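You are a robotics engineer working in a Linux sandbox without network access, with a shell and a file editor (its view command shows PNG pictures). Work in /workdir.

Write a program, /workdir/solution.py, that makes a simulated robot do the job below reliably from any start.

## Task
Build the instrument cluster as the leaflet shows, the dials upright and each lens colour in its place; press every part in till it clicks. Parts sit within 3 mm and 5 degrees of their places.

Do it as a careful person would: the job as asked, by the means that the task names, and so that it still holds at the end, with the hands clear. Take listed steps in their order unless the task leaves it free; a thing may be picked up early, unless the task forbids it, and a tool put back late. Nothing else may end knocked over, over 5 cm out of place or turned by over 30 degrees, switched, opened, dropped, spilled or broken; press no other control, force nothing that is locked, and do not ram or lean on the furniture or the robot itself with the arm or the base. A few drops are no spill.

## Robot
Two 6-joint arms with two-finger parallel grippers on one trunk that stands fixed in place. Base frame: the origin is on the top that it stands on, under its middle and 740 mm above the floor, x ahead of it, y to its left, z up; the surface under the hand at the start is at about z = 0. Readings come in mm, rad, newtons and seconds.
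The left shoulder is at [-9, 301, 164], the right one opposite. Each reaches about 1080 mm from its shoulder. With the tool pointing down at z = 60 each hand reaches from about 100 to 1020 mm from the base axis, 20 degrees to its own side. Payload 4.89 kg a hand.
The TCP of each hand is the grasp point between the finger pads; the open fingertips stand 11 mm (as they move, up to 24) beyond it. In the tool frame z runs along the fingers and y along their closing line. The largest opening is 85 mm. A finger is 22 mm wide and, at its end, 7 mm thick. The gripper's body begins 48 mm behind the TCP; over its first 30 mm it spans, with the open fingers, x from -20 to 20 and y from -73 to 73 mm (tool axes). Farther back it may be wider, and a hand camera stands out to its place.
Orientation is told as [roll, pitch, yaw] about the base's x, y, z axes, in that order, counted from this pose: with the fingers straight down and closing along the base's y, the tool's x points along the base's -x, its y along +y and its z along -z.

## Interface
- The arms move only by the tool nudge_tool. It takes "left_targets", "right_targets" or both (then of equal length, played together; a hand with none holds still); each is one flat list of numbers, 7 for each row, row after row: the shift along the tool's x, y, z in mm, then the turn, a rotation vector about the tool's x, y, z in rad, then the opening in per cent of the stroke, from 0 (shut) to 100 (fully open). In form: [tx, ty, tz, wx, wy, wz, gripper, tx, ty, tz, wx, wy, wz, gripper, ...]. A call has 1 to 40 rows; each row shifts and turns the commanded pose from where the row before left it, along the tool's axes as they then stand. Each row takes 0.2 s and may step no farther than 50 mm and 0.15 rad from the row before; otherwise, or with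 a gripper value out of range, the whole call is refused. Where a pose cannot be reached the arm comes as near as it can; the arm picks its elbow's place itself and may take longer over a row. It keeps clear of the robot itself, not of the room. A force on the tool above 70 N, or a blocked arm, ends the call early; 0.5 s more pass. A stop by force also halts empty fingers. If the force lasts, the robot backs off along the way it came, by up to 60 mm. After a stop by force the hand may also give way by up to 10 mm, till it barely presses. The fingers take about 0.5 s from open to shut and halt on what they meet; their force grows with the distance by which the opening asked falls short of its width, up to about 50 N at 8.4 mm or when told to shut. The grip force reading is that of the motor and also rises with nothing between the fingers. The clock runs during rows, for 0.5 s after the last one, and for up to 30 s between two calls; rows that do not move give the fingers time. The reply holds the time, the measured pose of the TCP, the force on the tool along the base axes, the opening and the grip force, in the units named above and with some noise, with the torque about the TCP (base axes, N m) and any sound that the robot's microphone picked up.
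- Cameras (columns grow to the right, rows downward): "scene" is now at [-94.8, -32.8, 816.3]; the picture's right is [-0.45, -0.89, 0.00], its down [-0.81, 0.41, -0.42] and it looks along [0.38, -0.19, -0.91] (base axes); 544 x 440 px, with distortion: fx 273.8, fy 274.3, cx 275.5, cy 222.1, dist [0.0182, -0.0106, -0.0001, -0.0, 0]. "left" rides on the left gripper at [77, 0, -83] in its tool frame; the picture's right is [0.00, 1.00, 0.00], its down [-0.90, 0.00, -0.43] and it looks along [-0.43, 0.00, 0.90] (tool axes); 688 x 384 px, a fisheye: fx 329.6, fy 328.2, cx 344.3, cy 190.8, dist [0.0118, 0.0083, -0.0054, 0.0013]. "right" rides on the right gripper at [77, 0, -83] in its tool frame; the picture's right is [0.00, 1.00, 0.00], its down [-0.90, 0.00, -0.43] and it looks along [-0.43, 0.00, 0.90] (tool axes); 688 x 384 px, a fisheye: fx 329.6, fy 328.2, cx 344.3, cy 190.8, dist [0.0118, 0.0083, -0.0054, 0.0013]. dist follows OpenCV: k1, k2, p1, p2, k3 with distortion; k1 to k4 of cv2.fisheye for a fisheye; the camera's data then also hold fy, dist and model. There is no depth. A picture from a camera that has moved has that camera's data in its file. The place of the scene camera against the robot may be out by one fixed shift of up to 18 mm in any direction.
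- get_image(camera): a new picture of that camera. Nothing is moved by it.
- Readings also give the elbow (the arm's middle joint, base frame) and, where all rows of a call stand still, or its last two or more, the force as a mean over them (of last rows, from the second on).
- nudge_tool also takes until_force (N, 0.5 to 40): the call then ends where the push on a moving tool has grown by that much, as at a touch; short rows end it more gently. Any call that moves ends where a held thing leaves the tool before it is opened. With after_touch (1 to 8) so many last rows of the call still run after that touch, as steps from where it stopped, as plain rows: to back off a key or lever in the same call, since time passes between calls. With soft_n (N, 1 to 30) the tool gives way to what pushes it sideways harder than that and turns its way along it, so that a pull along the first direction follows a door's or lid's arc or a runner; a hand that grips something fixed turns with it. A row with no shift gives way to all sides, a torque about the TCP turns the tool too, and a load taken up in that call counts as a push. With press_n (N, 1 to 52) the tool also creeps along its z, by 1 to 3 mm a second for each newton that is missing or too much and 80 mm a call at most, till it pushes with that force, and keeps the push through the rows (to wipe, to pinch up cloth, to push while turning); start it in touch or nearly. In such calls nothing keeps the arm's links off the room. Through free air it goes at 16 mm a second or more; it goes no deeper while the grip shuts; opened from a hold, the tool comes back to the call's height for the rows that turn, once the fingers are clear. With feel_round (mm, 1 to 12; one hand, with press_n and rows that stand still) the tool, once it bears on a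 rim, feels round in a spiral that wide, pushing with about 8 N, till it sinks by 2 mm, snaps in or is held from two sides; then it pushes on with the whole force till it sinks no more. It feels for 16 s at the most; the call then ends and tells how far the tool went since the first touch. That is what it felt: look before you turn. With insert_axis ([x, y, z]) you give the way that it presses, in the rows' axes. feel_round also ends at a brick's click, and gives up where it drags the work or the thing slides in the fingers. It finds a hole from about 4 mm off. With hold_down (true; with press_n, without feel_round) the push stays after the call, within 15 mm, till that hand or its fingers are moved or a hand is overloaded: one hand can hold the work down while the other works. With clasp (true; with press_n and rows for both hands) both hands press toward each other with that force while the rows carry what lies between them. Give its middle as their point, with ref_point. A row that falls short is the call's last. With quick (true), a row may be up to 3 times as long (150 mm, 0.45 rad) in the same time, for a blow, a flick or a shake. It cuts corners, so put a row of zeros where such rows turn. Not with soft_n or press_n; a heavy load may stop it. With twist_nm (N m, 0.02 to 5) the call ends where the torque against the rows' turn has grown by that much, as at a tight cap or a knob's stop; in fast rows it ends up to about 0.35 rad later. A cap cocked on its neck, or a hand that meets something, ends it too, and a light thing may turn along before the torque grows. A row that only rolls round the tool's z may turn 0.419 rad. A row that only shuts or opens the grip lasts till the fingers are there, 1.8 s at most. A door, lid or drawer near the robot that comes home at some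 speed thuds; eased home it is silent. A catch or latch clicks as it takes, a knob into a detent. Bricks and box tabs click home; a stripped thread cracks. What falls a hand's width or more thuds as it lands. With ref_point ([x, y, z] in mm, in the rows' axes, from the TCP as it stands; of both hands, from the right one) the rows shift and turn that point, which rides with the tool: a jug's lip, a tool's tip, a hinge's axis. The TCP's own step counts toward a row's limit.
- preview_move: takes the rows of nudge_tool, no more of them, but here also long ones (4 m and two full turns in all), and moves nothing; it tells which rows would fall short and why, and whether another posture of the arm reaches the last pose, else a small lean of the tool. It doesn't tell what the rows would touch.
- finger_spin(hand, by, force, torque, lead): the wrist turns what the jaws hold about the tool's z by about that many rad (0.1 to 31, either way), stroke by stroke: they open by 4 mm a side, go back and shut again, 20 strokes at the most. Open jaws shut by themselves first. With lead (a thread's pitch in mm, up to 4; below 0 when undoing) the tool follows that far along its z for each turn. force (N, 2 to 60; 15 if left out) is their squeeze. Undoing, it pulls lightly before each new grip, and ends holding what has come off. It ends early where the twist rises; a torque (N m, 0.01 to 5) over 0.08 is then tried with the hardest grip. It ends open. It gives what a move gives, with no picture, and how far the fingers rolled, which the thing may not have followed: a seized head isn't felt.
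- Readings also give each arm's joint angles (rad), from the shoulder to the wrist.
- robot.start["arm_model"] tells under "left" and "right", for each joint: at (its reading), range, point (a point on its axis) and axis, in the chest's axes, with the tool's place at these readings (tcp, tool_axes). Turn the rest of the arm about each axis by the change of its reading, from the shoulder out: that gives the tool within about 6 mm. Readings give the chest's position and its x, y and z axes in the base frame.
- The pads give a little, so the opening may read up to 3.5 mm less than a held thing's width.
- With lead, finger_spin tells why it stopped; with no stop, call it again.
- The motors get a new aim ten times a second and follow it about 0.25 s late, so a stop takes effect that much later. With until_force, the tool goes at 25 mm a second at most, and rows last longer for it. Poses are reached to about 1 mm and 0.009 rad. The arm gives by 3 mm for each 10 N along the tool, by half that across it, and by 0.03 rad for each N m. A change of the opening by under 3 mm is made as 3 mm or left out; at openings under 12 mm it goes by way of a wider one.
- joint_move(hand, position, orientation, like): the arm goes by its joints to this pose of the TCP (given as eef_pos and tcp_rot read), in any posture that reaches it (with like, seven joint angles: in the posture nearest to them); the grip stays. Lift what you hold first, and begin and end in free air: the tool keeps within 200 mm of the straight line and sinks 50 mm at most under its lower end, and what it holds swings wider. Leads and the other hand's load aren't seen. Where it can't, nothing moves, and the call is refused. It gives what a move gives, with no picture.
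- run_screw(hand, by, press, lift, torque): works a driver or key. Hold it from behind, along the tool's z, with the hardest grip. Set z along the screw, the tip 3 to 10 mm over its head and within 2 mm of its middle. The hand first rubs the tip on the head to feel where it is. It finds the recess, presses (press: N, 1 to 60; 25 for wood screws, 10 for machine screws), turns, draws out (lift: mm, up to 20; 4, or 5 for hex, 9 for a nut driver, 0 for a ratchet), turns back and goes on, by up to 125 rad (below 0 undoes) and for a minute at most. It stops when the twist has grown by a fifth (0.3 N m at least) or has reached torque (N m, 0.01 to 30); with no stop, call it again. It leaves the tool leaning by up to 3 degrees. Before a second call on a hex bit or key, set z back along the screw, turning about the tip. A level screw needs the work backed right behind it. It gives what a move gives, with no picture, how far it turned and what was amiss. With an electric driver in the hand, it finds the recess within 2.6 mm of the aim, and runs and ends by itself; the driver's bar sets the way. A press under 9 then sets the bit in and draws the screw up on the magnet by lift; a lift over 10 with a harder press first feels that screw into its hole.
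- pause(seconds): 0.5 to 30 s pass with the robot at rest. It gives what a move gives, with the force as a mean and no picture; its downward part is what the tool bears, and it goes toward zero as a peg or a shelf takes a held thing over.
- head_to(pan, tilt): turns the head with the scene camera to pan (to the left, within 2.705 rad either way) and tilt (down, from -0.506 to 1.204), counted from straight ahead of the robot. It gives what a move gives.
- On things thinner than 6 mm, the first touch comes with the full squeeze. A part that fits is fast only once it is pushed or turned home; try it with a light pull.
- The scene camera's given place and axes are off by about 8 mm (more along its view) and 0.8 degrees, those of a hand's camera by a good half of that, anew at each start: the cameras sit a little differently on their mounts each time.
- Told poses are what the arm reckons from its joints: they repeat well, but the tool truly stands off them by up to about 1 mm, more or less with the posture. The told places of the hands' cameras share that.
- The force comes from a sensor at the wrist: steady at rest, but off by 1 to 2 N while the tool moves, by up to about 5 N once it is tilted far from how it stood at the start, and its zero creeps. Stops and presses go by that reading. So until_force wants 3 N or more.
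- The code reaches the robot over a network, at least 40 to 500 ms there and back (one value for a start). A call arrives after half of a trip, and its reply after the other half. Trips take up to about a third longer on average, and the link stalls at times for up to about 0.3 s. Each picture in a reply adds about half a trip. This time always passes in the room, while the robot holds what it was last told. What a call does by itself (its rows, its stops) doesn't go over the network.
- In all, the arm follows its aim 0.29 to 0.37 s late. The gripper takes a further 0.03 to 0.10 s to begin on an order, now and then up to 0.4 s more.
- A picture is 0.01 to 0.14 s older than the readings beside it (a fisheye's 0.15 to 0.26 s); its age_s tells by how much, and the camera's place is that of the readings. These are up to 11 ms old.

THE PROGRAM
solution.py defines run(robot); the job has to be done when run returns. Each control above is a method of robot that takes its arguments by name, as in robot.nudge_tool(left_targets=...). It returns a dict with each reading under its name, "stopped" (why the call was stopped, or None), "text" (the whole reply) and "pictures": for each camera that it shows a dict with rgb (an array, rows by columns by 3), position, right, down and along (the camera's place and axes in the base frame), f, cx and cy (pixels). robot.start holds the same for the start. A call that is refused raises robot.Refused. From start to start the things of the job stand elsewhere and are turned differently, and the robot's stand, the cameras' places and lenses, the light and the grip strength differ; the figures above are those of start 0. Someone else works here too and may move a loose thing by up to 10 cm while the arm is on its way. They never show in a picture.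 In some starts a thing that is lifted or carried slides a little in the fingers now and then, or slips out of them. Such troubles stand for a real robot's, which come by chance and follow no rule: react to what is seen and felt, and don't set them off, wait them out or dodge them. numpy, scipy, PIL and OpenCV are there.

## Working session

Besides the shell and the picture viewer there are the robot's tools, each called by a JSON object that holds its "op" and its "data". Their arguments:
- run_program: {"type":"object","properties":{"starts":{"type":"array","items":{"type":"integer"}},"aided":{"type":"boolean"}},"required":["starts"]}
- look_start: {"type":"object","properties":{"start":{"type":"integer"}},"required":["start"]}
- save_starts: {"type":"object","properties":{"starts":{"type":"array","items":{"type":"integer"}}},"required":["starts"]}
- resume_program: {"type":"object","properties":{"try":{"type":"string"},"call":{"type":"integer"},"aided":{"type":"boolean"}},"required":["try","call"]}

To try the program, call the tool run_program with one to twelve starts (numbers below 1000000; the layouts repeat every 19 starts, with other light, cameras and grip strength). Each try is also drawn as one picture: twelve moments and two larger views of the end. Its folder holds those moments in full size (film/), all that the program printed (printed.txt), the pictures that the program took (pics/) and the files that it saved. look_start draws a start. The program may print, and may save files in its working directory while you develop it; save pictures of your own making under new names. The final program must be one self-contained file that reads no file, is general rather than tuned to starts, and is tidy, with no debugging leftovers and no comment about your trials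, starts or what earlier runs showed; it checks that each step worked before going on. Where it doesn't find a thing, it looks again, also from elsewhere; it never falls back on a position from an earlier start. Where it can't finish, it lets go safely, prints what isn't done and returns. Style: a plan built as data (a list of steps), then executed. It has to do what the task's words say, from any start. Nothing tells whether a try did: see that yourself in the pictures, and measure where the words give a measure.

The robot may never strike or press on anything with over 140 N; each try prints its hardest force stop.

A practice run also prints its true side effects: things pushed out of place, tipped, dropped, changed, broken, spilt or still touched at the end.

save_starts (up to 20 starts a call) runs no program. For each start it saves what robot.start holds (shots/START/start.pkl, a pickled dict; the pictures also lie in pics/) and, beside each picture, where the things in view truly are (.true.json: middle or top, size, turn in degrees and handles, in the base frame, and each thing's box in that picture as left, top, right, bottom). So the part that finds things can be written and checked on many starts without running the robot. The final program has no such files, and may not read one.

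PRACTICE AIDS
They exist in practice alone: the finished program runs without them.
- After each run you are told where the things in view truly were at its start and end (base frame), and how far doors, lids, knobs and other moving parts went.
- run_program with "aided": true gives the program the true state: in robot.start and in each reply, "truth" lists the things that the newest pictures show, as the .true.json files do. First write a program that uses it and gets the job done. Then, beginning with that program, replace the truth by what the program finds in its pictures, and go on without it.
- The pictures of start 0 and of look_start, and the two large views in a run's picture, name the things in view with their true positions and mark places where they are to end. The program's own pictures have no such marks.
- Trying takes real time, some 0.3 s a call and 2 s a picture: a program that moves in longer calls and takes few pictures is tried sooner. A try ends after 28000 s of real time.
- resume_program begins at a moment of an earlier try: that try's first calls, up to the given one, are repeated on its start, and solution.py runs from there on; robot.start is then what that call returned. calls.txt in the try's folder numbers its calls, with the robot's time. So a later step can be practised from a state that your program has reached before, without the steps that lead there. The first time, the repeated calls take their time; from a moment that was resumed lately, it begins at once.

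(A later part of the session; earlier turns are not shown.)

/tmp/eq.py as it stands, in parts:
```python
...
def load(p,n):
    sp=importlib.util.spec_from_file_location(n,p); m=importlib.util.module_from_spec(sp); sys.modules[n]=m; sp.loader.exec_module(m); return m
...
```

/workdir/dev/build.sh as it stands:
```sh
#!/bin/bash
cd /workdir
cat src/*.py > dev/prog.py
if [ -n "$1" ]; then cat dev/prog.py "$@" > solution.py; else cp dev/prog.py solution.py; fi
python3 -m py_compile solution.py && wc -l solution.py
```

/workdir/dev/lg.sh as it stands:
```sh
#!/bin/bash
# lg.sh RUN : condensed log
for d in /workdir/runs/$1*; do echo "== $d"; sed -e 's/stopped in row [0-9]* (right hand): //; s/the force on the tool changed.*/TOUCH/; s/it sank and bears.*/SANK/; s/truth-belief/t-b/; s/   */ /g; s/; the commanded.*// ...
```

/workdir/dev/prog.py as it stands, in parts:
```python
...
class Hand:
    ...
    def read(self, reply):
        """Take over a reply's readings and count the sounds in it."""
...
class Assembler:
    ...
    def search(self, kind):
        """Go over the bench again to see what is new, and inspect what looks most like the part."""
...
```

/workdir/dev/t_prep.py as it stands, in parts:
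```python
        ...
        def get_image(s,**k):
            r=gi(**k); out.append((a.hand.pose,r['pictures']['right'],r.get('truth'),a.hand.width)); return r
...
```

{"op": "run_program", "data": {"starts": [107,108,109,110,111,112,113,114,115,116], "aided": true}}

```text
start 107: the program ran to its end; ended at 1165 s after 683 calls; force stops 0; side effects: none; picture: runs/051_start107/film.png
truly, at the start (base frame, mm): warning bulb middle [419.0, -279.0, 6.0], turned 51.0 degrees; warning bulb middle [367.0, -298.0, 6.0], turned 165.0 degrees; warning bulb middle [310.0, -22.0, 6.0], turned -65.0 degrees; warning bulb middle [206.0, -249.0, 6.0], turned -153.0 degrees; warning bulb middle [429.0, -94.0, 6.0], turned 19.0 degrees; speedometer middle [106.0, 25.0, 13.0], turned 146.0 degrees; fuel gauge middle [67.0, -290.0, 13.0], turned -77.0 degrees; cluster cover middle [223.0, -415.0, 20.0], turned -92.0 degrees; large bezel middle [243.0, -47.0, 7.0], turned -73.0 degrees; small bezel middle [376.0, 108.0, 7.0], turned 109.0 degrees; orange lens middle [418.0, -51.0, 8.0], turned -120.0 degrees; green lens middle [365.0, -198.0, 8.0], turned -30.0 degrees; blue lens middle [341.0, -372.0, 8.0], turned -98.0 degrees; red lens middle [235.0, -303.0, 8.0], turned -91.0 degrees; orange lens middle [379.0, -415.0, 8.0], turned -42.0 degrees; pressure plate middle [376.0, -807.0, 10.0], turned -90.0 degrees
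truly, at the end (base frame, mm): warning bulb middle [257.0, -141.0, 32.0], turned -74.0 degrees; warning bulb middle [257.0, -173.0, 32.0], turned -13.0 degrees; warning bulb middle [257.0, -269.0, 32.0], turned 60.0 degrees; warning bulb middle [257.0, -237.0, 32.0], turned 60.0 degrees; warning bulb middle [257.0, -205.0, 32.0], turned 60.0 degrees; speedometer middle [306.0, -170.0, 29.0], turned -90.0 degrees; fuel gauge middle [306.0, -247.0, 29.0], turned -89.0 degrees; cluster cover middle [289.0, -205.0, 42.0], turned -90.0 degrees; large bezel middle [304.0, -170.0, 50.0], turned -100.0 degrees; small bezel middle [304.0, -247.0, 50.0], turned 81.0 degrees; orange lens middle [257.0, -141.0, 51.0], turned -90.0 degrees; green lens middle [257.0, -173.0, 51.0], turned -14.0 degrees; blue lens middle [257.0, -205.0, 51.0], turned -22.0 degrees; red lens middle [257.0, -237.0, 51.0], turned -136.0 degrees; orange lens middle [257.0, -269.0, 51.0], turned 48.0 degrees; leaflet middle [580.0, -223.0, 133.0], turned -89.0 degrees
The speedometer for the left well: it did not click.
calls 683 clock 1165.2 cpu 85

start 108: the program ran to its end; ended at 964 s after 534 calls; force stops 0; side effects: none; picture: runs/051_start108/film.png
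truly, at the start (base frame, mm): warning bulb middle [158.0, -248.0, 6.0], turned 8.0 degrees; warning bulb middle [403.0, -330.0, 6.0], turned 174.0 degrees; warning bulb middle [460.0, -362.0, 6.0], turned 39.0 degrees; warning bulb middle [174.0, -388.0, 6.0], turned 174.0 degrees; warning bulb middle [252.0, -516.0, 6.0], turned 109.0 degrees; speedometer middle [338.0, -58.0, 13.0], turned -179.0 degrees; fuel gauge middle [227.0, -69.0, 13.0], turned 25.0 degrees; cluster cover middle [337.0, -470.0, 20.0], turned -87.0 degrees; large bezel middle [433.0, -127.0, 7.0], turned 111.0 degrees; small bezel middle [470.0, 23.0, 7.0], turned 119.0 degrees; orange lens middle [62.0, -251.0, 8.0], turned 86.0 degrees; green lens middle [103.0, -318.0, 8.0], turned 137.0 degrees; blue lens middle [452.0, -299.0, 8.0], turned 103.0 degrees; red lens middle [434.0, -245.0, 8.0], turned 75.0 degrees; orange lens middle [439.0, -413.0, 8.0], turned -31.0 degrees; friction plate middle [408.0, -635.0, 12.0], turned -90.0 degrees
truly, at the end (base frame, mm): warning bulb middle [307.0, -287.0, 32.0], turned 58.0 degrees; warning bulb middle [307.0, -319.0, 32.0], turned 61.0 degrees; warning bulb middle [307.0, -191.0, 32.0], turned -74.0 degrees; warning bulb middle [307.0, -255.0, 32.0], turned 59.0 degrees; warning bulb middle [307.0, -223.0, 32.0], turned 59.0 degrees; speedometer middle [356.0, -220.0, 29.0], turned -89.0 degrees; fuel gauge middle [356.0, -297.0, 29.0], turned -90.0 degrees; cluster cover middle [339.0, -255.0, 42.0], turned -90.0 degrees; large bezel middle [354.0, -220.0, 50.0], turned 114.0 degrees; small bezel middle [354.0, -297.0, 50.0], turned 90.0 degrees; orange lens middle [307.0, -319.0, 51.0], turned 101.0 degrees; green lens middle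 [307.0, -223.0, 51.0], turned 138.0 degrees; blue lens middle [307.0, -255.0, 51.0], turned 163.0 degrees; red lens middle [307.0, -287.0, 51.0], turned 75.0 degrees; orange lens middle [307.0, -191.0, 51.0], turned -76.0 degrees; leaflet middle [612.0, -236.0, 133.0], turned -89.0 degrees
calls 534 clock 964.4 cpu 70

start 109: the program ran to its end; ended at 1203 s after 685 calls; force stops 0; side effects: none; picture: runs/051_start109/film.png
truly, at the start (base frame, mm): warning bulb middle [338.0, -291.0, 6.0], turned 86.0 degrees; warning bulb middle [254.0, 85.0, 6.0], turned -130.0 degrees; warning bulb middle [415.0, -272.0, 6.0], turned -161.0 degrees; warning bulb middle [403.0, -329.0, 6.0], turned -47.0 degrees; speedometer middle [148.0, -5.0, 13.0], turned 151.0 degrees; fuel gauge middle [386.0, -92.0, 13.0], turned -26.0 degrees; cluster cover middle [232.0, -393.0, 20.0], turned -113.0 degrees; large bezel middle [89.0, -257.0, 7.0], turned -106.0 degrees; small bezel middle [50.0, 86.0, 7.0], turned 93.0 degrees; orange lens middle [349.0, -358.0, 8.0], turned -42.0 degrees; green lens middle [434.0, -232.0, 8.0], turned 106.0 degrees; blue lens middle [371.0, -201.0, 8.0], turned 137.0 degrees; red lens middle [408.0, -418.0, 8.0], turned -20.0 degrees; orange lens middle [438.0, -483.0, 8.0], turned 120.0 degrees; leaflet middle [568.0, -220.0, 133.0], turned -91.0 degrees; friction plate middle [358.0, -585.0, 12.0], turned -90.0 degrees
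truly, at the end (base frame, mm): warning bulb middle [257.0, -141.0, 32.0], turned -29.0 degrees; warning bulb middle [257.0, -205.0, 32.0], turned 60.0 degrees; warning bulb middle [257.0, -269.0, 32.0], turned 58.0 degrees; warning bulb middle [257.0, -237.0, 32.0], turned 60.0 degrees; speedometer middle [306.0, -170.0, 29.0], turned -88.0 degrees; fuel gauge middle [306.0, -247.0, 29.0], turned -91.0 degrees; cluster cover middle [289.0, -205.0, 42.0], turned -90.0 degrees; large bezel middle [304.0, -170.0, 50.0], turned 56.0 degrees; small bezel middle [304.0, -247.0, 50.0], turned -41.0 degrees; orange lens middle [257.0, -269.0, 51.0], turned 33.0 degrees; green lens middle [257.0, -173.0, 51.0], turned 106.0 degrees; blue lens middle [257.0, -205.0, 51.0], turned -163.0 degrees; red lens middle [257.0, -237.0, 51.0], turned 10.0 degrees; orange lens middle [257.0, -141.0, 51.0], turned -74.0 degrees; leaflet middle [568.0, -220.0, 133.0], turned -91.0 degrees; friction plate middle [225.0, -585.0, 12.0], turned -90.0 degrees
The cover for the housing: stopped in row 15 (right hand): the held thing left the tool; the commanded pose is now the measured one.
The large bezel for the left window: the fingers closed to 0 mm instead of 58.
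calls 685 clock 1203.0 cpu 103

start 110: the program ran to its end; ended at 955 s after 513 calls; force stops 0; side effects: none; picture: runs/051_start110/film.png
truly, at the start (base frame, mm): warning bulb middle [276.0, 25.0, 6.0], turned 151.0 degrees; warning bulb middle [246.0, -165.0, 6.0], turned -135.0 degrees; warning bulb middle [271.0, -323.0, 6.0], turned 146.0 degrees; warning bulb middle [94.0, -166.0, 6.0], turned 93.0 degrees; warning bulb middle [386.0, -379.0, 6.0], turned 78.0 degrees; speedometer middle [268.0, -49.0, 13.0], turned -168.0 degrees; fuel gauge middle [71.0, -97.0, 13.0], turned -84.0 degrees; cluster cover middle [254.0, -467.0, 20.0], turned -6.0 degrees; large bezel middle [386.0, -102.0, 7.0], turned -1.0 degrees; small bezel middle [399.0, -9.0, 7.0], turned 150.0 degrees; orange lens middle [169.0, -122.0, 8.0], turned 50.0 degrees; green lens middle [140.0, -295.0, 8.0], turned -8.0 degrees; blue lens middle [180.0, -232.0, 8.0], turned 67.0 degrees; red lens middle [453.0, -384.0, 8.0], turned -158.0 degrees; orange lens middle [435.0, -163.0, 8.0], turned 127.0 degrees; friction plate middle [408.0, -635.0, 12.0], turned -90.0 degrees
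truly, at the end (base frame, mm): warning bulb middle [307.0, -287.0, 32.0], turned 60.0 degrees; warning bulb middle [307.0, -319.0, 32.0], turned 58.0 degrees; warning bulb middle [307.0, -223.0, 32.0], turned 60.0 degrees; warning bulb middle [307.0, -191.0, 32.0], turned 58.0 degrees; warning bulb middle [307.0, -255.0, 32.0], turned 61.0 degrees; speedometer middle [356.0, -220.0, 29.0], turned -90.0 degrees; fuel gauge middle [356.0, -297.0, 29.0], turned -88.0 degrees; cluster cover middle [339.0, -255.0, 42.0], turned -90.0 degrees; large bezel middle [354.0, -220.0, 50.0], turned -15.0 degrees; small bezel middle [354.0, -297.0, 50.0], turned 122.0 degrees; orange lens middle [307.0, -319.0, 51.0], turned -55.0 degrees; green lens middle [307.0, -223.0, 51.0], turned 127.0 degrees; blue lens middle [307.0, -255.0, 51.0], turned 97.0 degrees; red lens middle [307.0, -287.0, 51.0], turned -143.0 degrees; orange lens middle [307.0, -191.0, 51.0], turned 172.0 degrees; leaflet middle [618.0, -290.0, 133.0], turned -92.0 degrees
calls 513 clock 954.4 cpu 68

start 111: the program ran to its end; ended at 975 s after 526 calls; force stops 0; side effects: none; picture: runs/051_start111/film.png
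truly, at the start (base frame, mm): warning bulb middle [413.0, -350.0, 6.0], turned -143.0 degrees; warning bulb middle [458.0, -346.0, 6.0], turned 162.0 degrees; warning bulb middle [517.0, -506.0, 6.0], turned 152.0 degrees; warning bulb middle [80.0, -115.0, 6.0], turned 49.0 degrees; warning bulb middle [271.0, -127.0, 6.0], turned 96.0 degrees; speedometer middle [198.0, -108.0, 13.0], turned 121.0 degrees; fuel gauge middle [321.0, -76.0, 13.0], turned 1.0 degrees; cluster cover middle [267.0, -466.0, 20.0], turned -93.0 degrees; large bezel middle [457.0, -182.0, 7.0], turned -170.0 degrees; small bezel middle [285.0, 13.0, 7.0], turned -24.0 degrees; orange lens middle [442.0, -399.0, 8.0], turned -74.0 degrees; green lens middle [260.0, -310.0, 8.0], turned -52.0 degrees; blue lens middle [473.0, -247.0, 8.0], turned 35.0 degrees; red lens middle [403.0, -468.0, 8.0], turned -59.0 degrees; orange lens middle [133.0, -290.0, 8.0], turned -104.0 degrees; clutch spring middle [285.0, -741.0, 12.0], turned -90.0 degrees
truly, at the end (base frame, mm): warning bulb middle [307.0, -255.0, 32.0], turned 59.0 degrees; warning bulb middle [307.0, -223.0, 32.0], turned 60.0 degrees; warning bulb middle [307.0, -191.0, 32.0], turned 59.0 degrees; warning bulb middle [307.0, -319.0, 32.0], turned 58.0 degrees; warning bulb middle [307.0, -287.0, 32.0], turned 61.0 degrees; speedometer middle [356.0, -220.0, 29.0], turned -90.0 degrees; fuel gauge middle [356.0, -297.0, 29.0], turned -89.0 degrees; cluster cover middle [339.0, -255.0, 42.0], turned -90.0 degrees; large bezel middle [354.0, -220.0, 50.0], turned -169.0 degrees; small bezel middle [354.0, -297.0, 50.0], turned -68.0 degrees; orange lens middle [307.0, -319.0, 51.0], turned -119.0 degrees; green lens middle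 [307.0, -223.0, 51.0], turned -36.0 degrees; blue lens middle [307.0, -255.0, 51.0], turned 96.0 degrees; red lens middle [307.0, -287.0, 51.0], turned -27.0 degrees; orange lens middle [307.0, -191.0, 51.0], turned -88.0 degrees; leaflet middle [623.0, -254.0, 133.0], turned -91.0 degrees
calls 526 clock 974.9 cpu 70

start 112: the program ran to its end; ended at 1009 s after 574 calls; force stops 0; side effects: none; picture: runs/051_start112/film.png
truly, at the start (base frame, mm): warning bulb middle [276.0, -70.0, 6.0], turned -12.0 degrees; warning bulb middle [139.0, -161.0, 6.0], turned -117.0 degrees; warning bulb middle [307.0, 27.0, 6.0], turned -145.0 degrees; warning bulb middle [493.0, -475.0, 6.0], turned -42.0 degrees; warning bulb middle [122.0, -205.0, 6.0], turned -71.0 degrees; speedometer middle [433.0, 83.0, 13.0], turned 41.0 degrees; fuel gauge middle [226.0, 6.0, 13.0], turned 168.0 degrees; cluster cover middle [280.0, -425.0, 20.0], turned -90.0 degrees; large bezel middle [250.0, 99.0, 7.0], turned 179.0 degrees; small bezel middle [48.0, -104.0, 7.0], turned 166.0 degrees; orange lens middle [475.0, -351.0, 8.0], turned -34.0 degrees; green lens middle [427.0, -237.0, 8.0], turned -107.0 degrees; blue lens middle [372.0, -362.0, 8.0], turned -11.0 degrees; red lens middle [77.0, -288.0, 8.0], turned -164.0 degrees; orange lens middle [463.0, -173.0, 8.0], turned 47.0 degrees; friction plate middle [408.0, -585.0, 12.0], turned -90.0 degrees
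truly, at the end (base frame, mm): warning bulb middle [307.0, -205.0, 32.0], turned 58.0 degrees; warning bulb middle [307.0, -141.0, 32.0], turned -28.0 degrees; warning bulb middle [307.0, -237.0, 32.0], turned 58.0 degrees; warning bulb middle [307.0, -173.0, 32.0], turned 58.0 degrees; warning bulb middle [307.0, -269.0, 32.0], turned 58.0 degrees; speedometer middle [356.0, -170.0, 29.0], turned -90.0 degrees; fuel gauge middle [356.0, -247.0, 29.0], turned -87.0 degrees; cluster cover middle [339.0, -205.0, 42.0], turned -90.0 degrees; large bezel middle [354.0, -170.0, 50.0], turned 136.0 degrees; small bezel middle [354.0, -247.0, 50.0], turned 93.0 degrees; orange lens middle [307.0, -141.0, 51.0], turned 41.0 degrees; green lens middle [307.0, -173.0, 51.0], turned -91.0 degrees; blue lens middle [307.0, -205.0, 51.0], turned 64.0 degrees; red lens middle [307.0, -237.0, 51.0], turned -29.0 degrees; orange lens middle [307.0, -269.0, 51.0], turned -44.0 degrees; leaflet middle [616.0, -207.0, 133.0], turned -92.0 degrees
The orange lens for hole 5: the fingers closed to 0 mm instead of 22.
calls 574 clock 1009.3 cpu 78

start 113: the program ran to its end; ended at 835 s after 508 calls; force stops 0; side effects: none; picture: runs/051_start113/film.png
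truly, at the start (base frame, mm): warning bulb middle [392.0, -17.0, 6.0], turned 147.0 degrees; warning bulb middle [373.0, -407.0, 6.0], turned -28.0 degrees; warning bulb middle [412.0, -284.0, 6.0], turned 7.0 degrees; warning bulb middle [168.0, -22.0, 6.0], turned 71.0 degrees; warning bulb middle [416.0, -375.0, 6.0], turned 143.0 degrees; speedometer middle [279.0, -55.0, 13.0], turned -135.0 degrees; fuel gauge middle [152.0, -171.0, 13.0], turned 14.0 degrees; cluster cover middle [248.0, -465.0, 20.0], turned -85.0 degrees; large bezel middle [165.0, -316.0, 7.0], turned 94.0 degrees; small bezel middle [431.0, -106.0, 7.0], turned -17.0 degrees; orange lens middle [454.0, -489.0, 8.0], turned -156.0 degrees; green lens middle [434.0, -220.0, 8.0], turned 157.0 degrees; blue lens middle [112.0, -250.0, 8.0], turned 88.0 degrees; red lens middle [484.0, -381.0, 8.0], turned -130.0 degrees; orange lens middle [463.0, -286.0, 8.0], turned -5.0 degrees; leaflet middle [626.0, -323.0, 133.0], turned -91.0 degrees
truly, at the end (base frame, mm): warning bulb middle [307.0, -319.0, 32.0], turned 58.0 degrees; warning bulb middle [307.0, -255.0, 32.0], turned 60.0 degrees; warning bulb middle [307.0, -191.0, 32.0], turned -29.0 degrees; warning bulb middle [307.0, -223.0, 32.0], turned 59.0 degrees; warning bulb middle [307.0, -287.0, 32.0], turned 60.0 degrees; speedometer middle [356.0, -220.0, 29.0], turned -90.0 degrees; fuel gauge middle [356.0, -297.0, 29.0], turned -89.0 degrees; cluster cover middle [339.0, -255.0, 42.0], turned -90.0 degrees; large bezel middle [354.0, -220.0, 50.0], turned -144.0 degrees; small bezel middle [354.0, -297.0, 50.0], turned -46.0 degrees; orange lens middle [307.0, -191.0, 51.0], turned -66.0 degrees; green lens middle [307.0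, -223.0, 51.0], turned 158.0 degrees; blue lens middle [307.0, -255.0, 51.0], turned 103.0 degrees; red lens middle [307.0, -287.0, 51.0], turned -115.0 degrees; orange lens middle [307.0, -319.0, 51.0], turned -64.0 degrees; leaflet middle [626.0, -323.0, 133.0], turned -91.0 degrees
The blue lens for hole 3: the fingers closed to 0 mm instead of 22.
calls 508 clock 835.0 cpu 66

start 114: the program ran to its end; ended at 942 s after 543 calls; force stops 0; side effects: none; picture: runs/051_start114/film.png
truly, at the start (base frame, mm): warning bulb middle [368.0, 99.0, 6.0], turned -45.0 degrees; warning bulb middle [354.0, -319.0, 6.0], turned 156.0 degrees; warning bulb middle [412.0, -371.0, 6.0], turned 52.0 degrees; warning bulb middle [448.0, -488.0, 6.0], turned -88.0 degrees; warning bulb middle [399.0, -438.0, 6.0], turned 173.0 degrees; speedometer middle [99.0, -220.0, 13.0], turned 104.0 degrees; fuel gauge middle [254.0, -45.0, 13.0], turned -24.0 degrees; cluster cover middle [224.0, -412.0, 20.0], turned -90.0 degrees; large bezel middle [138.0, -1.0, 7.0], turned -162.0 degrees; small bezel middle [372.0, -30.0, 7.0], turned -131.0 degrees; orange lens middle [189.0, -70.0, 8.0], turned 28.0 degrees; green lens middle [381.0, -257.0, 8.0], turned -155.0 degrees; blue lens middle [369.0, -201.0, 8.0], turned 49.0 degrees; red lens middle [350.0, -465.0, 8.0], turned 76.0 degrees; orange lens middle [59.0, -290.0, 8.0], turned -147.0 degrees; leaflet middle [572.0, -141.0, 133.0], turned -87.0 degrees
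truly, at the end (base frame, mm): warning bulb middle [257.0, -269.0, 32.0], turned 59.0 degrees; warning bulb middle [257.0, -237.0, 32.0], turned 60.0 degrees; warning bulb middle [257.0, -205.0, 32.0], turned 61.0 degrees; warning bulb middle [257.0, -141.0, 32.0], turned -30.0 degrees; warning bulb middle [257.0, -173.0, 32.0], turned -14.0 degrees; speedometer middle [306.0, -170.0, 29.0], turned -90.0 degrees; fuel gauge middle [306.0, -247.0, 29.0], turned -91.0 degrees; cluster cover middle [289.0, -205.0, 42.0], turned -90.0 degrees; large bezel middle [304.0, -170.0, 50.0], turned 81.0 degrees; small bezel middle [304.0, -247.0, 50.0], turned -144.0 degrees; orange lens middle [257.0, -141.0, 51.0], turned 87.0 degrees; green lens middle [257.0, -173.0, 51.0], turned -124.0 degrees; blue lens middle [257.0, -205.0, 51.0], turned 109.0 degrees; red lens middle [257.0, -237.0, 51.0], turned 123.0 degrees; orange lens middle [257.0, -269.0, 51.0], turned 93.0 degrees; leaflet middle [572.0, -141.0, 133.0], turned -87.0 degrees
calls 543 clock 941.9 cpu 70

start 115: the program ran to its end; ended at 1237 s after 612 calls; force stops 0; side effects: none; picture: runs/051_start115/film.png
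truly, at the start (base frame, mm): warning bulb middle [372.0, -549.0, 6.0], turned 87.0 degrees; warning bulb middle [137.0, -163.0, 6.0], turned -65.0 degrees; warning bulb middle [178.0, -226.0, 6.0], turned 170.0 degrees; warning bulb middle [222.0, -374.0, 6.0], turned 46.0 degrees; warning bulb middle [131.0, -326.0, 6.0], turned -70.0 degrees; speedometer middle [221.0, -161.0, 13.0], turned -116.0 degrees; fuel gauge middle [340.0, -258.0, 13.0], turned 54.0 degrees; cluster cover middle [107.0, -567.0, 20.0], turned 175.0 degrees; large bezel middle [338.0, -163.0, 7.0], turned 163.0 degrees; small bezel middle [387.0, -409.0, 7.0], turned -114.0 degrees; orange lens middle [124.0, -281.0, 8.0], turned -69.0 degrees; green lens middle [345.0, -588.0, 8.0], turned -179.0 degrees; blue lens middle [268.0, -647.0, 8.0], turned 17.0 degrees; red lens middle [397.0, -659.0, 8.0], turned 10.0 degrees; orange lens middle [421.0, -545.0, 8.0], turned -163.0 degrees; footrest washer middle [348.0, 45.0, 12.0], turned -90.0 degrees
truly, at the end (base frame, mm): warning bulb middle [257.0, -469.0, 32.0], turned 60.0 degrees; warning bulb middle [257.0, -437.0, 32.0], turned -2.0 degrees; warning bulb middle [257.0, -405.0, 32.0], turned 13.0 degrees; warning bulb middle [257.0, -373.0, 32.0], turned 58.0 degrees; warning bulb middle [117.0, -354.0, 6.0], turned -133.0 degrees; speedometer middle [221.0, -161.0, 13.0], turned -116.0 degrees; fuel gauge middle [389.0, -229.0, 13.0], turned 72.0 degrees; cluster cover middle [107.0, -567.0, 20.0], turned 175.0 degrees; large bezel middle [338.0, -163.0, 7.0], turned 163.0 degrees; small bezel middle [387.0, -409.0, 7.0], turned -114.0 degrees; orange lens middle [124.0, -281.0, 8.0], turned -69.0 degrees; green lens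 middle [345.0, -588.0, 8.0], turned -179.0 degrees; red lens middle [397.0, -659.0, 8.0], turned 10.0 degrees; orange lens middle [421.0, -545.0, 8.0], turned -163.0 degrees; footrest washer middle [348.0, 45.0, 12.0], turned -90.0 degrees; oversize nut middle [263.0, 55.0, 8.0], turned -50.0 degrees
The bulb for socket 3: the fingers closed to 0 mm instead of 24.
The bulb for socket 2: it is never where it was seen.
The bulb for socket 1: it is never where it was seen.
The bulb for socket 1: the hand cannot get at it.
The bulb for socket 1: the hand cannot get at it.
The bulb for socket 1: the hand cannot get at it.
The bulb for socket 1: the hand cannot get at it.
The bulb for socket 1: the hand cannot get at it.
The bulb for socket 1: it is never where it was seen.
Stopped: the bulb would not go into socket 1.
Not done: the bulb is not in socket 1.
Not done: the speedometer is not in the left well.
Not done: the fuel gauge is not in the right well.
Not done: the cover is not in the housing.
Not done: the large bezel is not in the left window.
Not done: the small bezel is not in the right window.
Not done: the green lens is not in hole 2.
Not done: the red lens is not in hole 4.
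Not done: the orange lens is not in hole 1.
Not done: the blue lens is not in hole 3.
Not done: the orange lens is not in hole 5.
calls 612 clock 1236.5 cpu 186

start 116: the program ran to its end; ended at 832 s after 451 calls; force stops 0; side effects: none; picture: runs/051_start116/film.png
truly, at the start (base frame, mm): warning bulb middle [472.0, -354.0, 6.0], turned 105.0 degrees; warning bulb middle [422.0, -107.0, 6.0], turned 116.0 degrees; warning bulb middle [420.0, -185.0, 6.0], turned -116.0 degrees; warning bulb middle [398.0, -23.0, 6.0], turned 162.0 degrees; warning bulb middle [279.0, -321.0, 6.0], turned 104.0 degrees; speedometer middle [197.0, -91.0, 13.0], turned -88.0 degrees; fuel gauge middle [492.0, 24.0, 13.0], turned -100.0 degrees; cluster cover middle [252.0, -460.0, 20.0], turned 123.0 degrees; large bezel middle [250.0, 8.0, 7.0], turned -43.0 degrees; small bezel middle [324.0, -96.0, 7.0], turned -130.0 degrees; orange lens middle [423.0, -241.0, 8.0], turned -146.0 degrees; green lens middle [477.0, -296.0, 8.0], turned 73.0 degrees; blue lens middle [157.0, -214.0, 8.0], turned 38.0 degrees; red lens middle [508.0, -504.0, 8.0], turned 154.0 degrees; orange lens middle [435.0, -403.0, 8.0], turned -113.0 degrees; leaflet middle [616.0, -243.0, 133.0], turned -88.0 degrees
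truly, at the end (base frame, mm): warning bulb middle [307.0, -255.0, 32.0], turned 58.0 degrees; warning bulb middle [307.0, -223.0, 32.0], turned 59.0 degrees; warning bulb middle [307.0, -319.0, 32.0], turned 59.0 degrees; warning bulb middle [307.0, -287.0, 32.0], turned 59.0 degrees; warning bulb middle [307.0, -191.0, 32.0], turned -74.0 degrees; speedometer middle [356.0, -220.0, 29.0], turned -90.0 degrees; fuel gauge middle [356.0, -297.0, 29.0], turned -90.0 degrees; cluster cover middle [339.0, -255.0, 42.0], turned -90.0 degrees; large bezel middle [354.0, -220.0, 50.0], turned -71.0 degrees; small bezel middle [354.0, -297.0, 50.0], turned -159.0 degrees; orange lens middle [307.0, -319.0, 51.0], turned 155.0 degrees; green lens middle [307.0, -223.0, 51.0], turned 88.0 degrees; blue lens middle [307.0, -255.0, 51.0], turned 68.0 degrees; red lens middle [307.0, -287.0, 51.0], turned -175.0 degrees; orange lens middle [307.0, -191.0, 51.0], turned -39.0 degrees; leaflet middle [616.0, -243.0, 133.0], turned -88.0 degrees
calls 451 clock 832.1 cpu 65
```

```bash
cd /workdir; dev/lg.sh 051_start115 | cut -c1-170
```

```text
== /workdir/runs/051_start115
 1 4 SURVEY
 59 91 preview: right hand would fall short: row 9, 10, 11, 13 (row 9: the arm would meet the robot's body; short by 18.0 mm and 0.14 rad; no clea
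 60 91 preview: right hand would fall short: row 9, 10, 11, 13 (row 9: the arm would meet the robot's body; short by 18.0 mm and 0.14 rad; no clea
   (3 previews)
 73 115 STEP bulb socket 5
 74 115 preview: right hand would fall short: row 22, 23 (row 22: the arm would meet the robot's body; short by 23.0 mm and 0.0 rad; no clear postu
 75 115 preview: right hand would fall short: row 22, 23 (row 22: the arm would meet the robot's body; short by 23.0 mm and 0.0 rad; no clear postu
   (3 previews)
 80 150 take at [ 372 -549 1] az-2 lean0.00 w24 fit0 edge0 room5.0 free40 score 1.00
 85 159 gripped 24.2
 88 168 {'until_force': 5} [ 419.2 -320.1 26.3] F [ 0. -0. 2.] w 24.2 [] TOUCH
 88 168 lowered at [ 420 -320 1] az0 lean0.00 w24 fit0 edge0 room5.0 free40 miss [-0.1 -0.1 -0.5]
 88 168 release miss [-0.1 -0.1 -0.5] F [ 0. -0. 2.]
 95 179 take at [ 420 -319 1] az89 lean1.05 w12 fit1 edge0 room5.0 free40 score 0.97
 100 189 gripped 12.1
 105 207 {'until_force': 5} [ 266. -454.3 55.8] F [0. 0. 1.] w 12.1 [] TOUCH
 105 207 lowered at [ 254 -474 33] az-120 lean1.05 w12 fit1 edge0 room4.4 free40 miss [0.4 0.1 1.9]
 106 216 {'press_n': 42, 'feel_round': 4} [ 266.4 -452.6 52.1] F [-0. 0. -0.] w 12.1 ['heard: snap'] SANK
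 107 217 release miss [-0.2 0.1 0.7] F [-0. -0. -0.]
 110 221 STEP bulb socket 4
 114 232 take at [ 137 -164 1] az24 lean0.00 w24 fit0 edge0 room5.0 free40 score 0.97
 119 241 gripped 24.2
 122 249 {'until_force': 5} [140.5 -79. 25.7] F [ 0. -0. 1.] w 24.2 [] TOUCH
 122 249 lowered at [140 -80 1] az89 lean0.00 w24 fit0 edge0 room5.0 free40 miss [ 0.4 0.5 -0.3]
 122 249 release miss [ 0.4 0.7 -0.3] F [ 0. -0. 1.]
 129 261 take at [141 -79 1] az3 lean1.05 w12 fit1 edge0 room5.0 free40 score 0.79
 134 270 gripped 12.1
 140 288 {'until_force': 5} [ 275. -437.1 55.3] F [ 1. 0. -0.] w 12.1 [] TOUCH
 140 288 lowered at [ 251 -437 33] az-180 lean1.05 w12 fit1 edge0 room5.0 free37 miss [0.7 0. 1.3]
 141 296 {'press_n': 42, 'feel_round': 4} [ 276.1 -437.2 52.1] F [ 1. -0. -0.] w 12.1 ['heard: snap'] SANK
 142 298 release miss [ 0.3 0.1 -0.2] F [ 0. -0. -2.]
 145 302 STEP bulb socket 3
 149 311 take at [ 131 -327 1] az21 lean0.80 w24 fit0 edge0 room4.0 free14 score 0.91
 155 325 SAY The bulb for socket 3: the fingers closed to 0 mm instead of 24.
 161 335 take at [ 178 -227 1] az79 lean0.15 w24 fit0 edge0 room5.0 free40 score 0.96
 166 344 gripped 24.2
 171 356 {'until_force': 5} [183.9 -79.4 27.9] F [ 1. -0. 1.] w 24.2 [] TOUCH
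 171 356 lowered at [180 -80 1] az0 lean0.15 w24 fit0 edge0 room5.0 free40 miss [-0.1 0.4 0.1]
 171 356 release miss [-0.1 0.3 0.1] F [ 1. -0. 1.]
 178 367 take at [180 -79 1] az-268 lean1.05 w12 fit1 edge0 room5.0 free40 score 1.00
 183 377 gripped 12.1
 190 398 {'until_force': 5} [ 274.1 -400.9 55.6] F [ 1. -0. 0.] w 12.1 [] TOUCH
 190 398 lowered at [ 251 -407 33] az-165 lean1.05 w12 fit1 edge0 room5.0 free40 miss [ 0.4 -0.1 1.4]
 191 408 {'press_n': 42, 'feel_round': 4} [ 276.4 -400.3 50.1] F [ 1. -0. 0.] w 12.1 ['heard: snap'] SANK
 192 409 release miss [-0.4 0.1 -0.2] F [ 1. -0. -1.]
 195 413 STEP bulb socket 2
 232 496 SAY The bulb for socket 2: it is never where it was seen.
 246 527 SURVEY
 293 620 take at [ 223 -373 1] az46 lean0.45 w10 fit0 edge1 room1.8 free38 score 0.68
 304 637 gripped 8.6
 307 650 {'until_force': 5} [ 400. -313.6 29.1] F [1. 0. 1.] w 8.6 [] TOUCH
 307 650 lowered at [ 400 -320 1] az-90 lean0.45 w10 fit0 edge0 room5.0 free40 miss [ 0.1 -0.3 -0. ]
 307 650 release miss [ 0.1 -0.2 -0. ] F [1. 0. 1.]
 314 659 take at [ 400 -323 1] az-89 lean1.05 w12 fit1 edge0 room5.0 free40 score 0.94
 319 669 gripped 12.1
 328 687 {'until_force': 5} [ 266.1 -357.8 55.4] F [-0. 0. 1.] w 12.1 [] TOUCH
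 328 687 lowered at [ 254 -378 33] az-120 lean1.05 w12 fit1 edge0 room3.8 free40 miss [0.2 0.2 1.3]
 329 696 {'press_n': 42, 'feel_round': 4} [ 267.7 -355.9 50.1] F [0. 0. 1.] w 12.1 ['heard: snap'] SANK
 330 697 release miss [-0.2 -0.4 0.1] F [-0. -0. -0.]
 333 701 STEP bulb socket 1
 347 734 preview: right hand would fall short: row 7, 8, 9, 10, 11, 12, 13, 14 (row 7: the arm would meet the robot's body; short by 27.0 mm and 0.1
 348 734 preview: right hand would fall short: row 21 (row 21: the arm would meet the robot's body; short by 161.0 mm and 0.0 rad; no clear posture 
   (18 previews)
 380 779 SURVEY
 425 869 SAY The bulb for socket 1: it is never where it was seen.
 443 906 SAY The bulb for socket 1: the hand cannot get at it.
 469 952 SURVEY
 506 1002 SAY The bulb for socket 1: the hand cannot get at it.
 516 1042 SAY The bulb for socket 1: the hand cannot get at it.
 518 1046 SAY The bulb for socket 1: the hand cannot get at it.
 528 1062 SAY The bulb for socket 1: the hand cannot get at it.
 538 1079 SURVEY
 608 1230 SAY The bulb for socket 1: it is never where it was seen.
 610 1234 SAY Stopped: the bulb would not go into socket 1.
 612 1236 SAY Not done: the bulb is not in socket 1.
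 612 1236 SAY Not done: the speedometer is not in the left well.
 612 1236 SAY Not done: the fuel gauge is not in the right well.
 612 1236 SAY Not done: the cover is not in the housing.
 612 1236 SAY Not done: the large bezel is not in the left window.
 612 1236 SAY Not done: the small bezel is not in the right window.
 612 1236 SAY Not done: the green lens is not in hole 2.
 612 1236 SAY Not done: the red lens is not in hole 4.
 612 1236 SAY Not done: the orange lens is not in hole 1.
 612 1236 SAY Not done: the blue lens is not in hole 3.
 612 1236 SAY Not done: the orange lens is not in hole 5.
 612 1236 SAY calls 612 clock 1236.5 cpu 186
```

View /workdir/runs/051_start115/film.png

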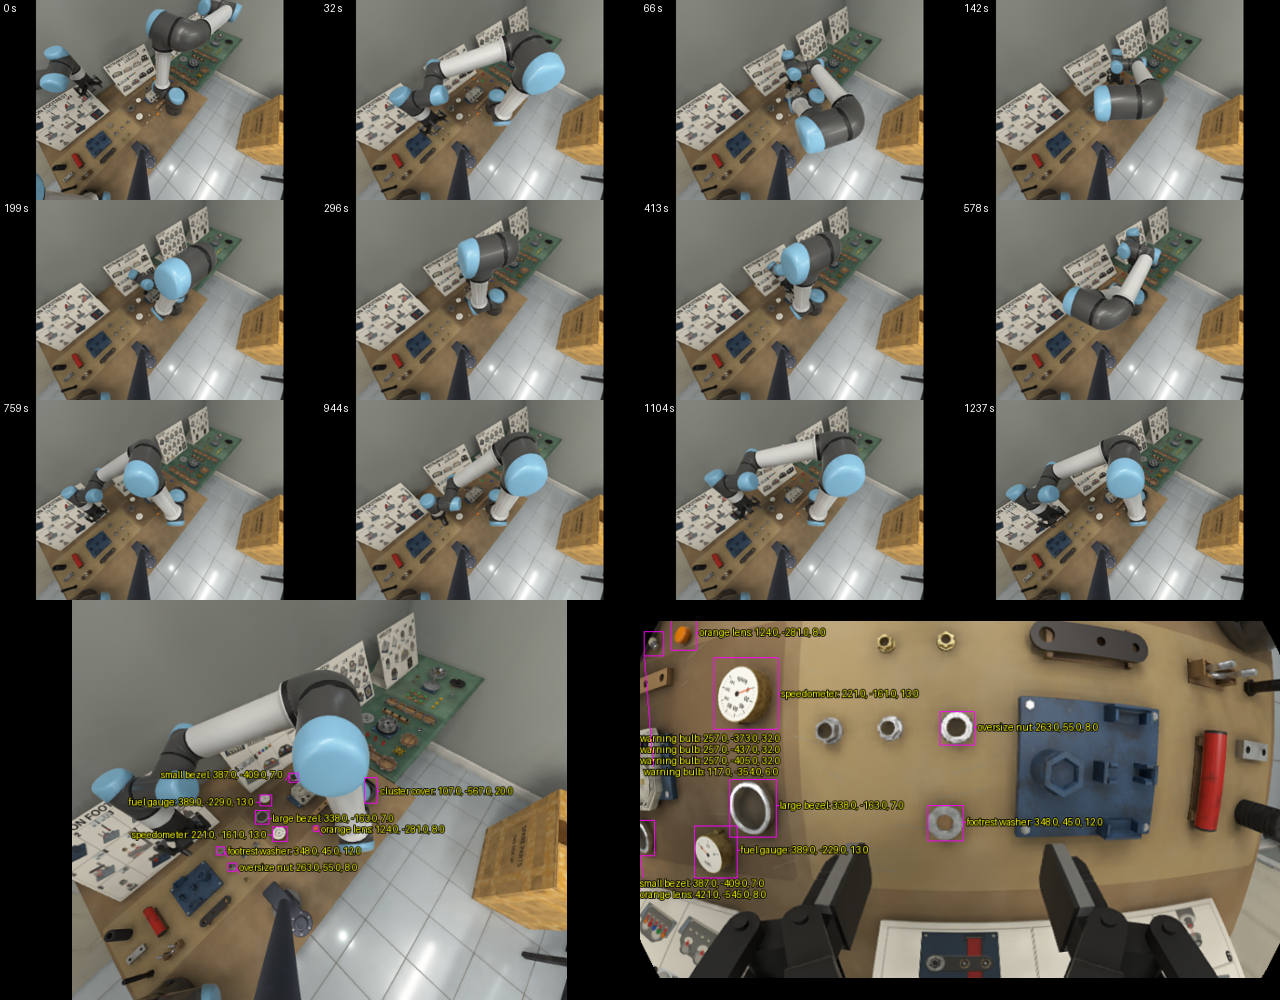

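```bash
cd /workdir/dev; python3 - <<'EOF'
import pickle,numpy as np
R=pickle.load(open('../runs/051_start115/rec.pkl','rb'))
last={}
for r in R:
    t=r['truth']; t=t['things'] if isinstance(t,dict) else t
    b=[(x['name'][-5:],x['centre'],x['yaw']) for x in t or [] if ('bulb' in x['name'] and np.hypot(x['centre'][0]-125,x['centre'][1]+340)<45) or 'fuel' in x['name']]
    for x in b:
        if last.get(x[0])!=x: print(r['n'],r['tool'][:3,3].round(),x); last[x[0]]=x
print([r['n'] for r in R if 140<r['n']<260])
EOF
sed -n 146,160p ../runs/051_start115/calls.txt | cut -c1-250; grep -h "w24" ../runs/0{45,47,51}*/log.txt | grep take | awk '{for(i=1;i<=NF;i++) if($i~/^lean/) print $i}' | sort | uniq -c; for d in ../runs/0{27,30,33,45,47,51}*; do grep -B3 "closed to" $d/log.txt | grep -E "take|closed" | sed "s|^|${d#../runs/} |" | cut -c1-150; done
```

```text
6 [ 473. -480.  231.] (' bulb', [131.0, -326.0, 6.0], -70.0)
6 [ 473. -480.  231.] ('gauge', [340.0, -258.0, 13.0], 54.0)
161 [ 180. -218.   97.] (' bulb', [117.0, -354.0, 6.0], -127.0)
211 [237. -32.  81.] ('gauge', [389.0, -229.0, 13.0], 72.0)
228 [ 312. -798.   96.] (' bulb', [117.0, -354.0, 6.0], -133.0)
[149, 161, 178, 199, 203, 207, 211, 215, 219, 223, 228, 232, 238, 242, 246, 251, 255, 259]
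146 302.2 s preview_move
147 309.8 s nudge_tool
148 311.1 s nudge_tool
149 311.6 s get_image
150 314.6 s nudge_tool
151 316.2 s nudge_tool
152 319.4 s nudge_tool
153 321.1 s nudge_tool
154 322.9 s nudge_tool
155 325.0 s nudge_tool
156 325.5 s preview_move
157 327.3 s nudge_tool
158 328.1 s preview_move
159 333.2 s nudge_tool
160 334.6 s nudge_tool
      2 lean-0.15
      2 lean-0.45
     34 lean0.00
      5 lean0.15
      2 lean0.30
      1 lean0.45
      1 lean0.80
027_start68   79   126   take at [135.8   5.8   0.7] az-202 lean0.00 w24 fit0 edge0 room5.0 free30 score 0.87
027_start68   91   144   SAY The bulb for socket 5: the fingers closed to 0 mm instead of 24.
027_start69  276   550   take at [  64.7 -290.3    0.8] az62 lean0.60 w45 fit0 edge0 room5.0 free9 score 0.96
027_start69  288   570   SAY The fuel gauge for the right well: the fingers closed to 0 mm instead of 45.
030_start73  405   778   take at [ 133 -289    1] az-135 lean-0.30 w22 fit1 edge0 room5.0 free14 score 0.85
030_start73  411   789   SAY The orange lens for hole 1: the fingers closed to 0 mm instead of 22.
033_start85  381   744   take at [ 163 -190    1] az30 lean0.15 w48 fit1 edge0 room5.0 free40 score 1.00
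033_start85  387   754   SAY The small bezel for the right window: the fingers closed to 44 mm instead of 48.
033_start85  392   760   take at [ 164 -191    1] az59 lean0.15 w48 fit1 edge0 room5.0 free40 score 1.00
033_start85  398   771   SAY The small bezel for the right window: the fingers closed to 43 mm instead of 48.
033_start85  403   778   take at [ 165 -191    1] az0 lean0.15 w48 fit1 edge0 room5.0 free40 score 1.00
033_start85  409   788   SAY The small bezel for the right window: the fingers closed to 41 mm instead of 48.
033_start85  414   796   take at [ 166 -191    1] az90 lean0.15 w48 fit1 edge0 room5.0 free40 score 0.96
033_start85  420   806   SAY The small bezel for the right window: the fingers closed to 43 mm instead of 48.
033_start85  434   828   take at [ 169 -194    1] az-29 lean0.15 w48 fit1 edge0 room5.0 free36 score 1.00
033_start85  440   839   SAY The small bezel for the right window: the fingers closed to 41 mm instead of 48.
033_start85  445   846   take at [ 168 -194    1] az-44 lean-0.15 w48 fit1 edge0 room5.0 free40 score 1.00
033_start85  451   856   SAY The small bezel for the right window: the fingers closed to 41 mm instead of 48.
033_start90   78   109   take at [253  84   1] az49 lean0.00 w12 fit0 edge0 room5.0 free40 score 1.00
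033_start90   85   119   SAY The bulb for socket 5: the fingers closed to 0 mm instead of 12.
033_start96  482   942   take at [ 124 -281    1] az75 lean0.30 w22 fit1 edge0 room5.0 free10 score 0.91
033_start96  488   953   SAY The orange lens for hole 5: the fingers closed to 0 mm instead of 22.
045_start87  204   382   take at [136   6   1] az-198 lean-0.15 w24 fit0 edge0 room5.0 free40 score 0.72
045_start87  210   392   SAY The bulb for socket 1: the fingers closed to 0 mm instead of 24.
045_start91  370   710   take at [ 140 -295    0] az-135 lean-0.30 w22 fit1 edge0 room5.0 free8 score 0.89
045_start91  376   721   SAY The green lens for hole 2: the fingers closed to 0 mm instead of 22.
045_start92   96   158   take at [ 271 -127    1] az6 lean0.00 w24 fit0 edge0 room5.0 free40 score 0.97
045_start92  102   168   SAY The bulb for socket 4: the fingers closed to 0 mm instead of 24.
045_start92  420   764   take at [ 133 -289    1] az-135 lean-0.30 w22 fit1 edge0 room5.0 free13 score 0.92
045_start92  426   775   SAY The orange lens for hole 1: the fingers closed to 0 mm instead of 22.
047_start101  241   442   take at [ 130 -114    1] az42 lean0.00 w55 fit1 edge0 room5.0 free40 score 0.95
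047_start101  247   453   SAY The speedometer for the left well: the fingers closed to 0 mm instead of 55.
047_start104  114   200   take at [  76 -273    1] az-98 lean-0.45 w12 fit0 edge0 room5.0 free38 score 0.91
047_start104  120   209   SAY The bulb for socket 4: the fingers closed to 0 mm instead of 12.
051_start109  516   906   take at [140 -19   1] az-225 lean-0.15 w58 fit1 edge0 room5.0 free40 score 0.97
051_start109  522   918   SAY The large bezel for the left window: the fingers closed to 0 mm instead of 58.
051_start112  538   947   take at [ 462 -172    1] az15 lean0.00 w22 fit1 edge0 room5.0 free40 score 0.70
051_start112  545   958   SAY The orange lens for hole 5: the fingers closed to 0 mm instead of 22.
051_start113  454   746   take at [ 112 -249    1] az90 lean0.30 w22 fit1 edge0 room5.0 free39 score 0.96
051_start113  460   755   SAY The blue lens for hole 3: the fingers closed to 0 mm instead of 22.
051_start115  149   311   take at [ 131 -327    1] az21 lean0.80 w24 fit0 edge0 room4.0 free14 score 0.91
051_start115  155   325   SAY The bulb for socket 3: the fingers closed to 0 mm instead of 24.
```

```bash
cd /workdir/dev; cat > z0.py <<'EOF'
import pickle,numpy as np,glob,re,sys
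for d in sorted(sum([glob.glob('../runs/%s*'%p) for p in sys.argv[1:]],[])):
    L=open(d+'/log.txt').read().split('\n')
    if not any('closed to 0' in l for l in L): continue
    R=pickle.load(open(d+'/rec.pkl','rb'))
    for i,l in enumerate(L):
        if 'closed to 0' not in l: continue
        t=[x for x in L[:i] if ' take at' in x][-1]; n0=int(t.split()[0]); n1=int(l.split()[0]); at=np.array(re.search(r'\[(.*?)\]',t)[1].split(),float)
        name=re.search(r'The (.*) for',l)[1]
        def tr(r):
            t=r['truth']; t=t['things'] if isinstance(t,dict) else t
            return [x for x in t or [] if name in x['name']]
        before={tuple(x['centre']):x for r in R if r['n']<=n0 for x in tr(r)}
        b=min(before.values(),key=lambda x:np.hypot(*(np.array(x['centre'])-at)[:2]))
        after=[(r['n'],x) for r in R if r['n']>n1 for x in tr(r) if np.hypot(*(np.array(x['centre'])-at)[:2])<125 and (tuple(x['centre']) not in before or x['centre']==b['centre'])][:1]
        print(d[8:],name,t.split('] ')[1][:45],'|',b['centre'],b['yaw'],'->',[(n-n1,x['centre'],x['yaw']) for n,x in after])
EOF
python3 z0.py 027 030 033 045 047 051
```

```text
027_start68 bulb az-202 lean0.00 w24 fit0 edge0 room5.0 free30 | [136.0, 7.0, 6.0] -112.0 -> [(5, [214.0, 2.0, 6.0], 149.0)]
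027_start69 fuel gauge az62 lean0.60 w45 fit0 edge0 room5.0 free9 sc | [67.0, -290.0, 13.0] -77.0 -> [(11, [124.0, -267.0, 13.0], -79.0)]
030_start73 orange lens az-135 lean-0.30 w22 fit1 edge0 room5.0 free1 | [133.0, -290.0, 8.0] -104.0 -> [(11, [135.0, -298.0, 8.0], -100.0)]
033_start90 bulb az49 lean0.00 w12 fit0 edge0 room5.0 free40 s | [254.0, 85.0, 6.0] -130.0 -> [(5, [221.0, 19.0, 6.0], -40.0)]
033_start96 orange lens az75 lean0.30 w22 fit1 edge0 room5.0 free10 s | [124.0, -281.0, 8.0] -69.0 -> [(11, [124.0, -284.0, 8.0], -68.0)]
045_start87 bulb az-198 lean-0.15 w24 fit0 edge0 room5.0 free4 | [136.0, 7.0, 6.0] -112.0 -> [(5, [124.0, -47.0, 6.0], -22.0)]
045_start91 green lens az-135 lean-0.30 w22 fit1 edge0 room5.0 free8 | [140.0, -295.0, 8.0] -8.0 -> [(5, [139.0, -297.0, 8.0], -5.0)]
045_start92 bulb az6 lean0.00 w24 fit0 edge0 room5.0 free40 sc | [271.0, -127.0, 6.0] 96.0 -> [(5, [302.0, -37.0, 6.0], -42.0)]
045_start92 orange lens az-135 lean-0.30 w22 fit1 edge0 room5.0 free1 | [133.0, -290.0, 8.0] -104.0 -> [(5, [134.0, -293.0, 8.0], -102.0)]
047_start101 speedometer az42 lean0.00 w55 fit1 edge0 room5.0 free40 s | [128.0, -113.0, 13.0] 83.0 -> [(5, [196.0, -57.0, 13.0], 93.0)]
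047_start104 bulb az-98 lean-0.45 w12 fit0 edge0 room5.0 free38 | [76.0, -274.0, 6.0] 81.0 -> [(5, [145.0, -291.0, 6.0], 1.0)]
051_start109 large bezel az-225 lean-0.15 w58 fit1 edge0 room5.0 free4 | [140.0, -19.0, 7.0] -166.0 -> [(6, [127.0, -37.0, 7.0], -154.0)]
051_start112 orange lens az15 lean0.00 w22 fit1 edge0 room5.0 free40 s | [463.0, -173.0, 8.0] 47.0 -> [(6, [490.0, -97.0, 8.0], 45.0)]
051_start113 blue lens az90 lean0.30 w22 fit1 edge0 room5.0 free39 s | [112.0, -250.0, 8.0] 88.0 -> [(6, [125.0, -174.0, 8.0], 87.0)]
051_start115 bulb az21 lean0.80 w24 fit0 edge0 room4.0 free14 s | [131.0, -326.0, 6.0] -70.0 -> [(6, [117.0, -354.0, 6.0], -127.0)]
```

```bash
cd /workdir; cat dev/resume.sh; cat > solution.py <<'EOF'
def run(robot):
    print(robot.start["text"][:900])
    r = robot.get_image(camera="right")
    print([ (t['name'],t['centre'],t['yaw']) for t in (r['truth']['things'] if isinstance(r['truth'],dict) else r['truth']) if 'bulb' in t['name']])
    r = robot.nudge_tool(right_targets=[0,0,0,0,0,0,0]*2)
    print(r["text"][:900])
    r = robot.get_image(camera="right")
    print([ (t['name'],t['centre'],t['yaw']) for t in (r['truth']['things'] if isinstance(r['truth'],dict) else r['truth']) if 'bulb' in t['name']])
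EOF
```

```text
#!/bin/bash
# resume.sh RUN CALL [LASTSTEP] [extra file]
cd /workdir; python3 - "$@" <<'P'
import sys,glob,pickle,base64,zlib
d=sorted(glob.glob('runs/'+sys.argv[1]+'*'))[-1]; S=pickle.load(open(d+'/states.pkl','rb'))[int(sys.argv[2])]; S['n']=int(sys.argv[2]); S['dir']='/workdir/'+d; S['retaken']=int(sys.argv[1][:3])>34
st=pickle.load(open('shots/0/start.pkl','rb')); S['start']={k:st[k] for k in ('arm_model','chest position','chest axes')}
open('/tmp/res.py','w').write("import base64,zlib\nRESUME=pickle.loads(zlib.decompress(base64.b64decode(%r)))\n"%base64.b64encode(zlib.compress(pickle.dumps(S)))+("DEV['last']=%s\n"%sys.argv[3] if len(sys.argv)>3 else ''))
P
dev/build.sh dev/t_log.py /tmp/res.py $4
```

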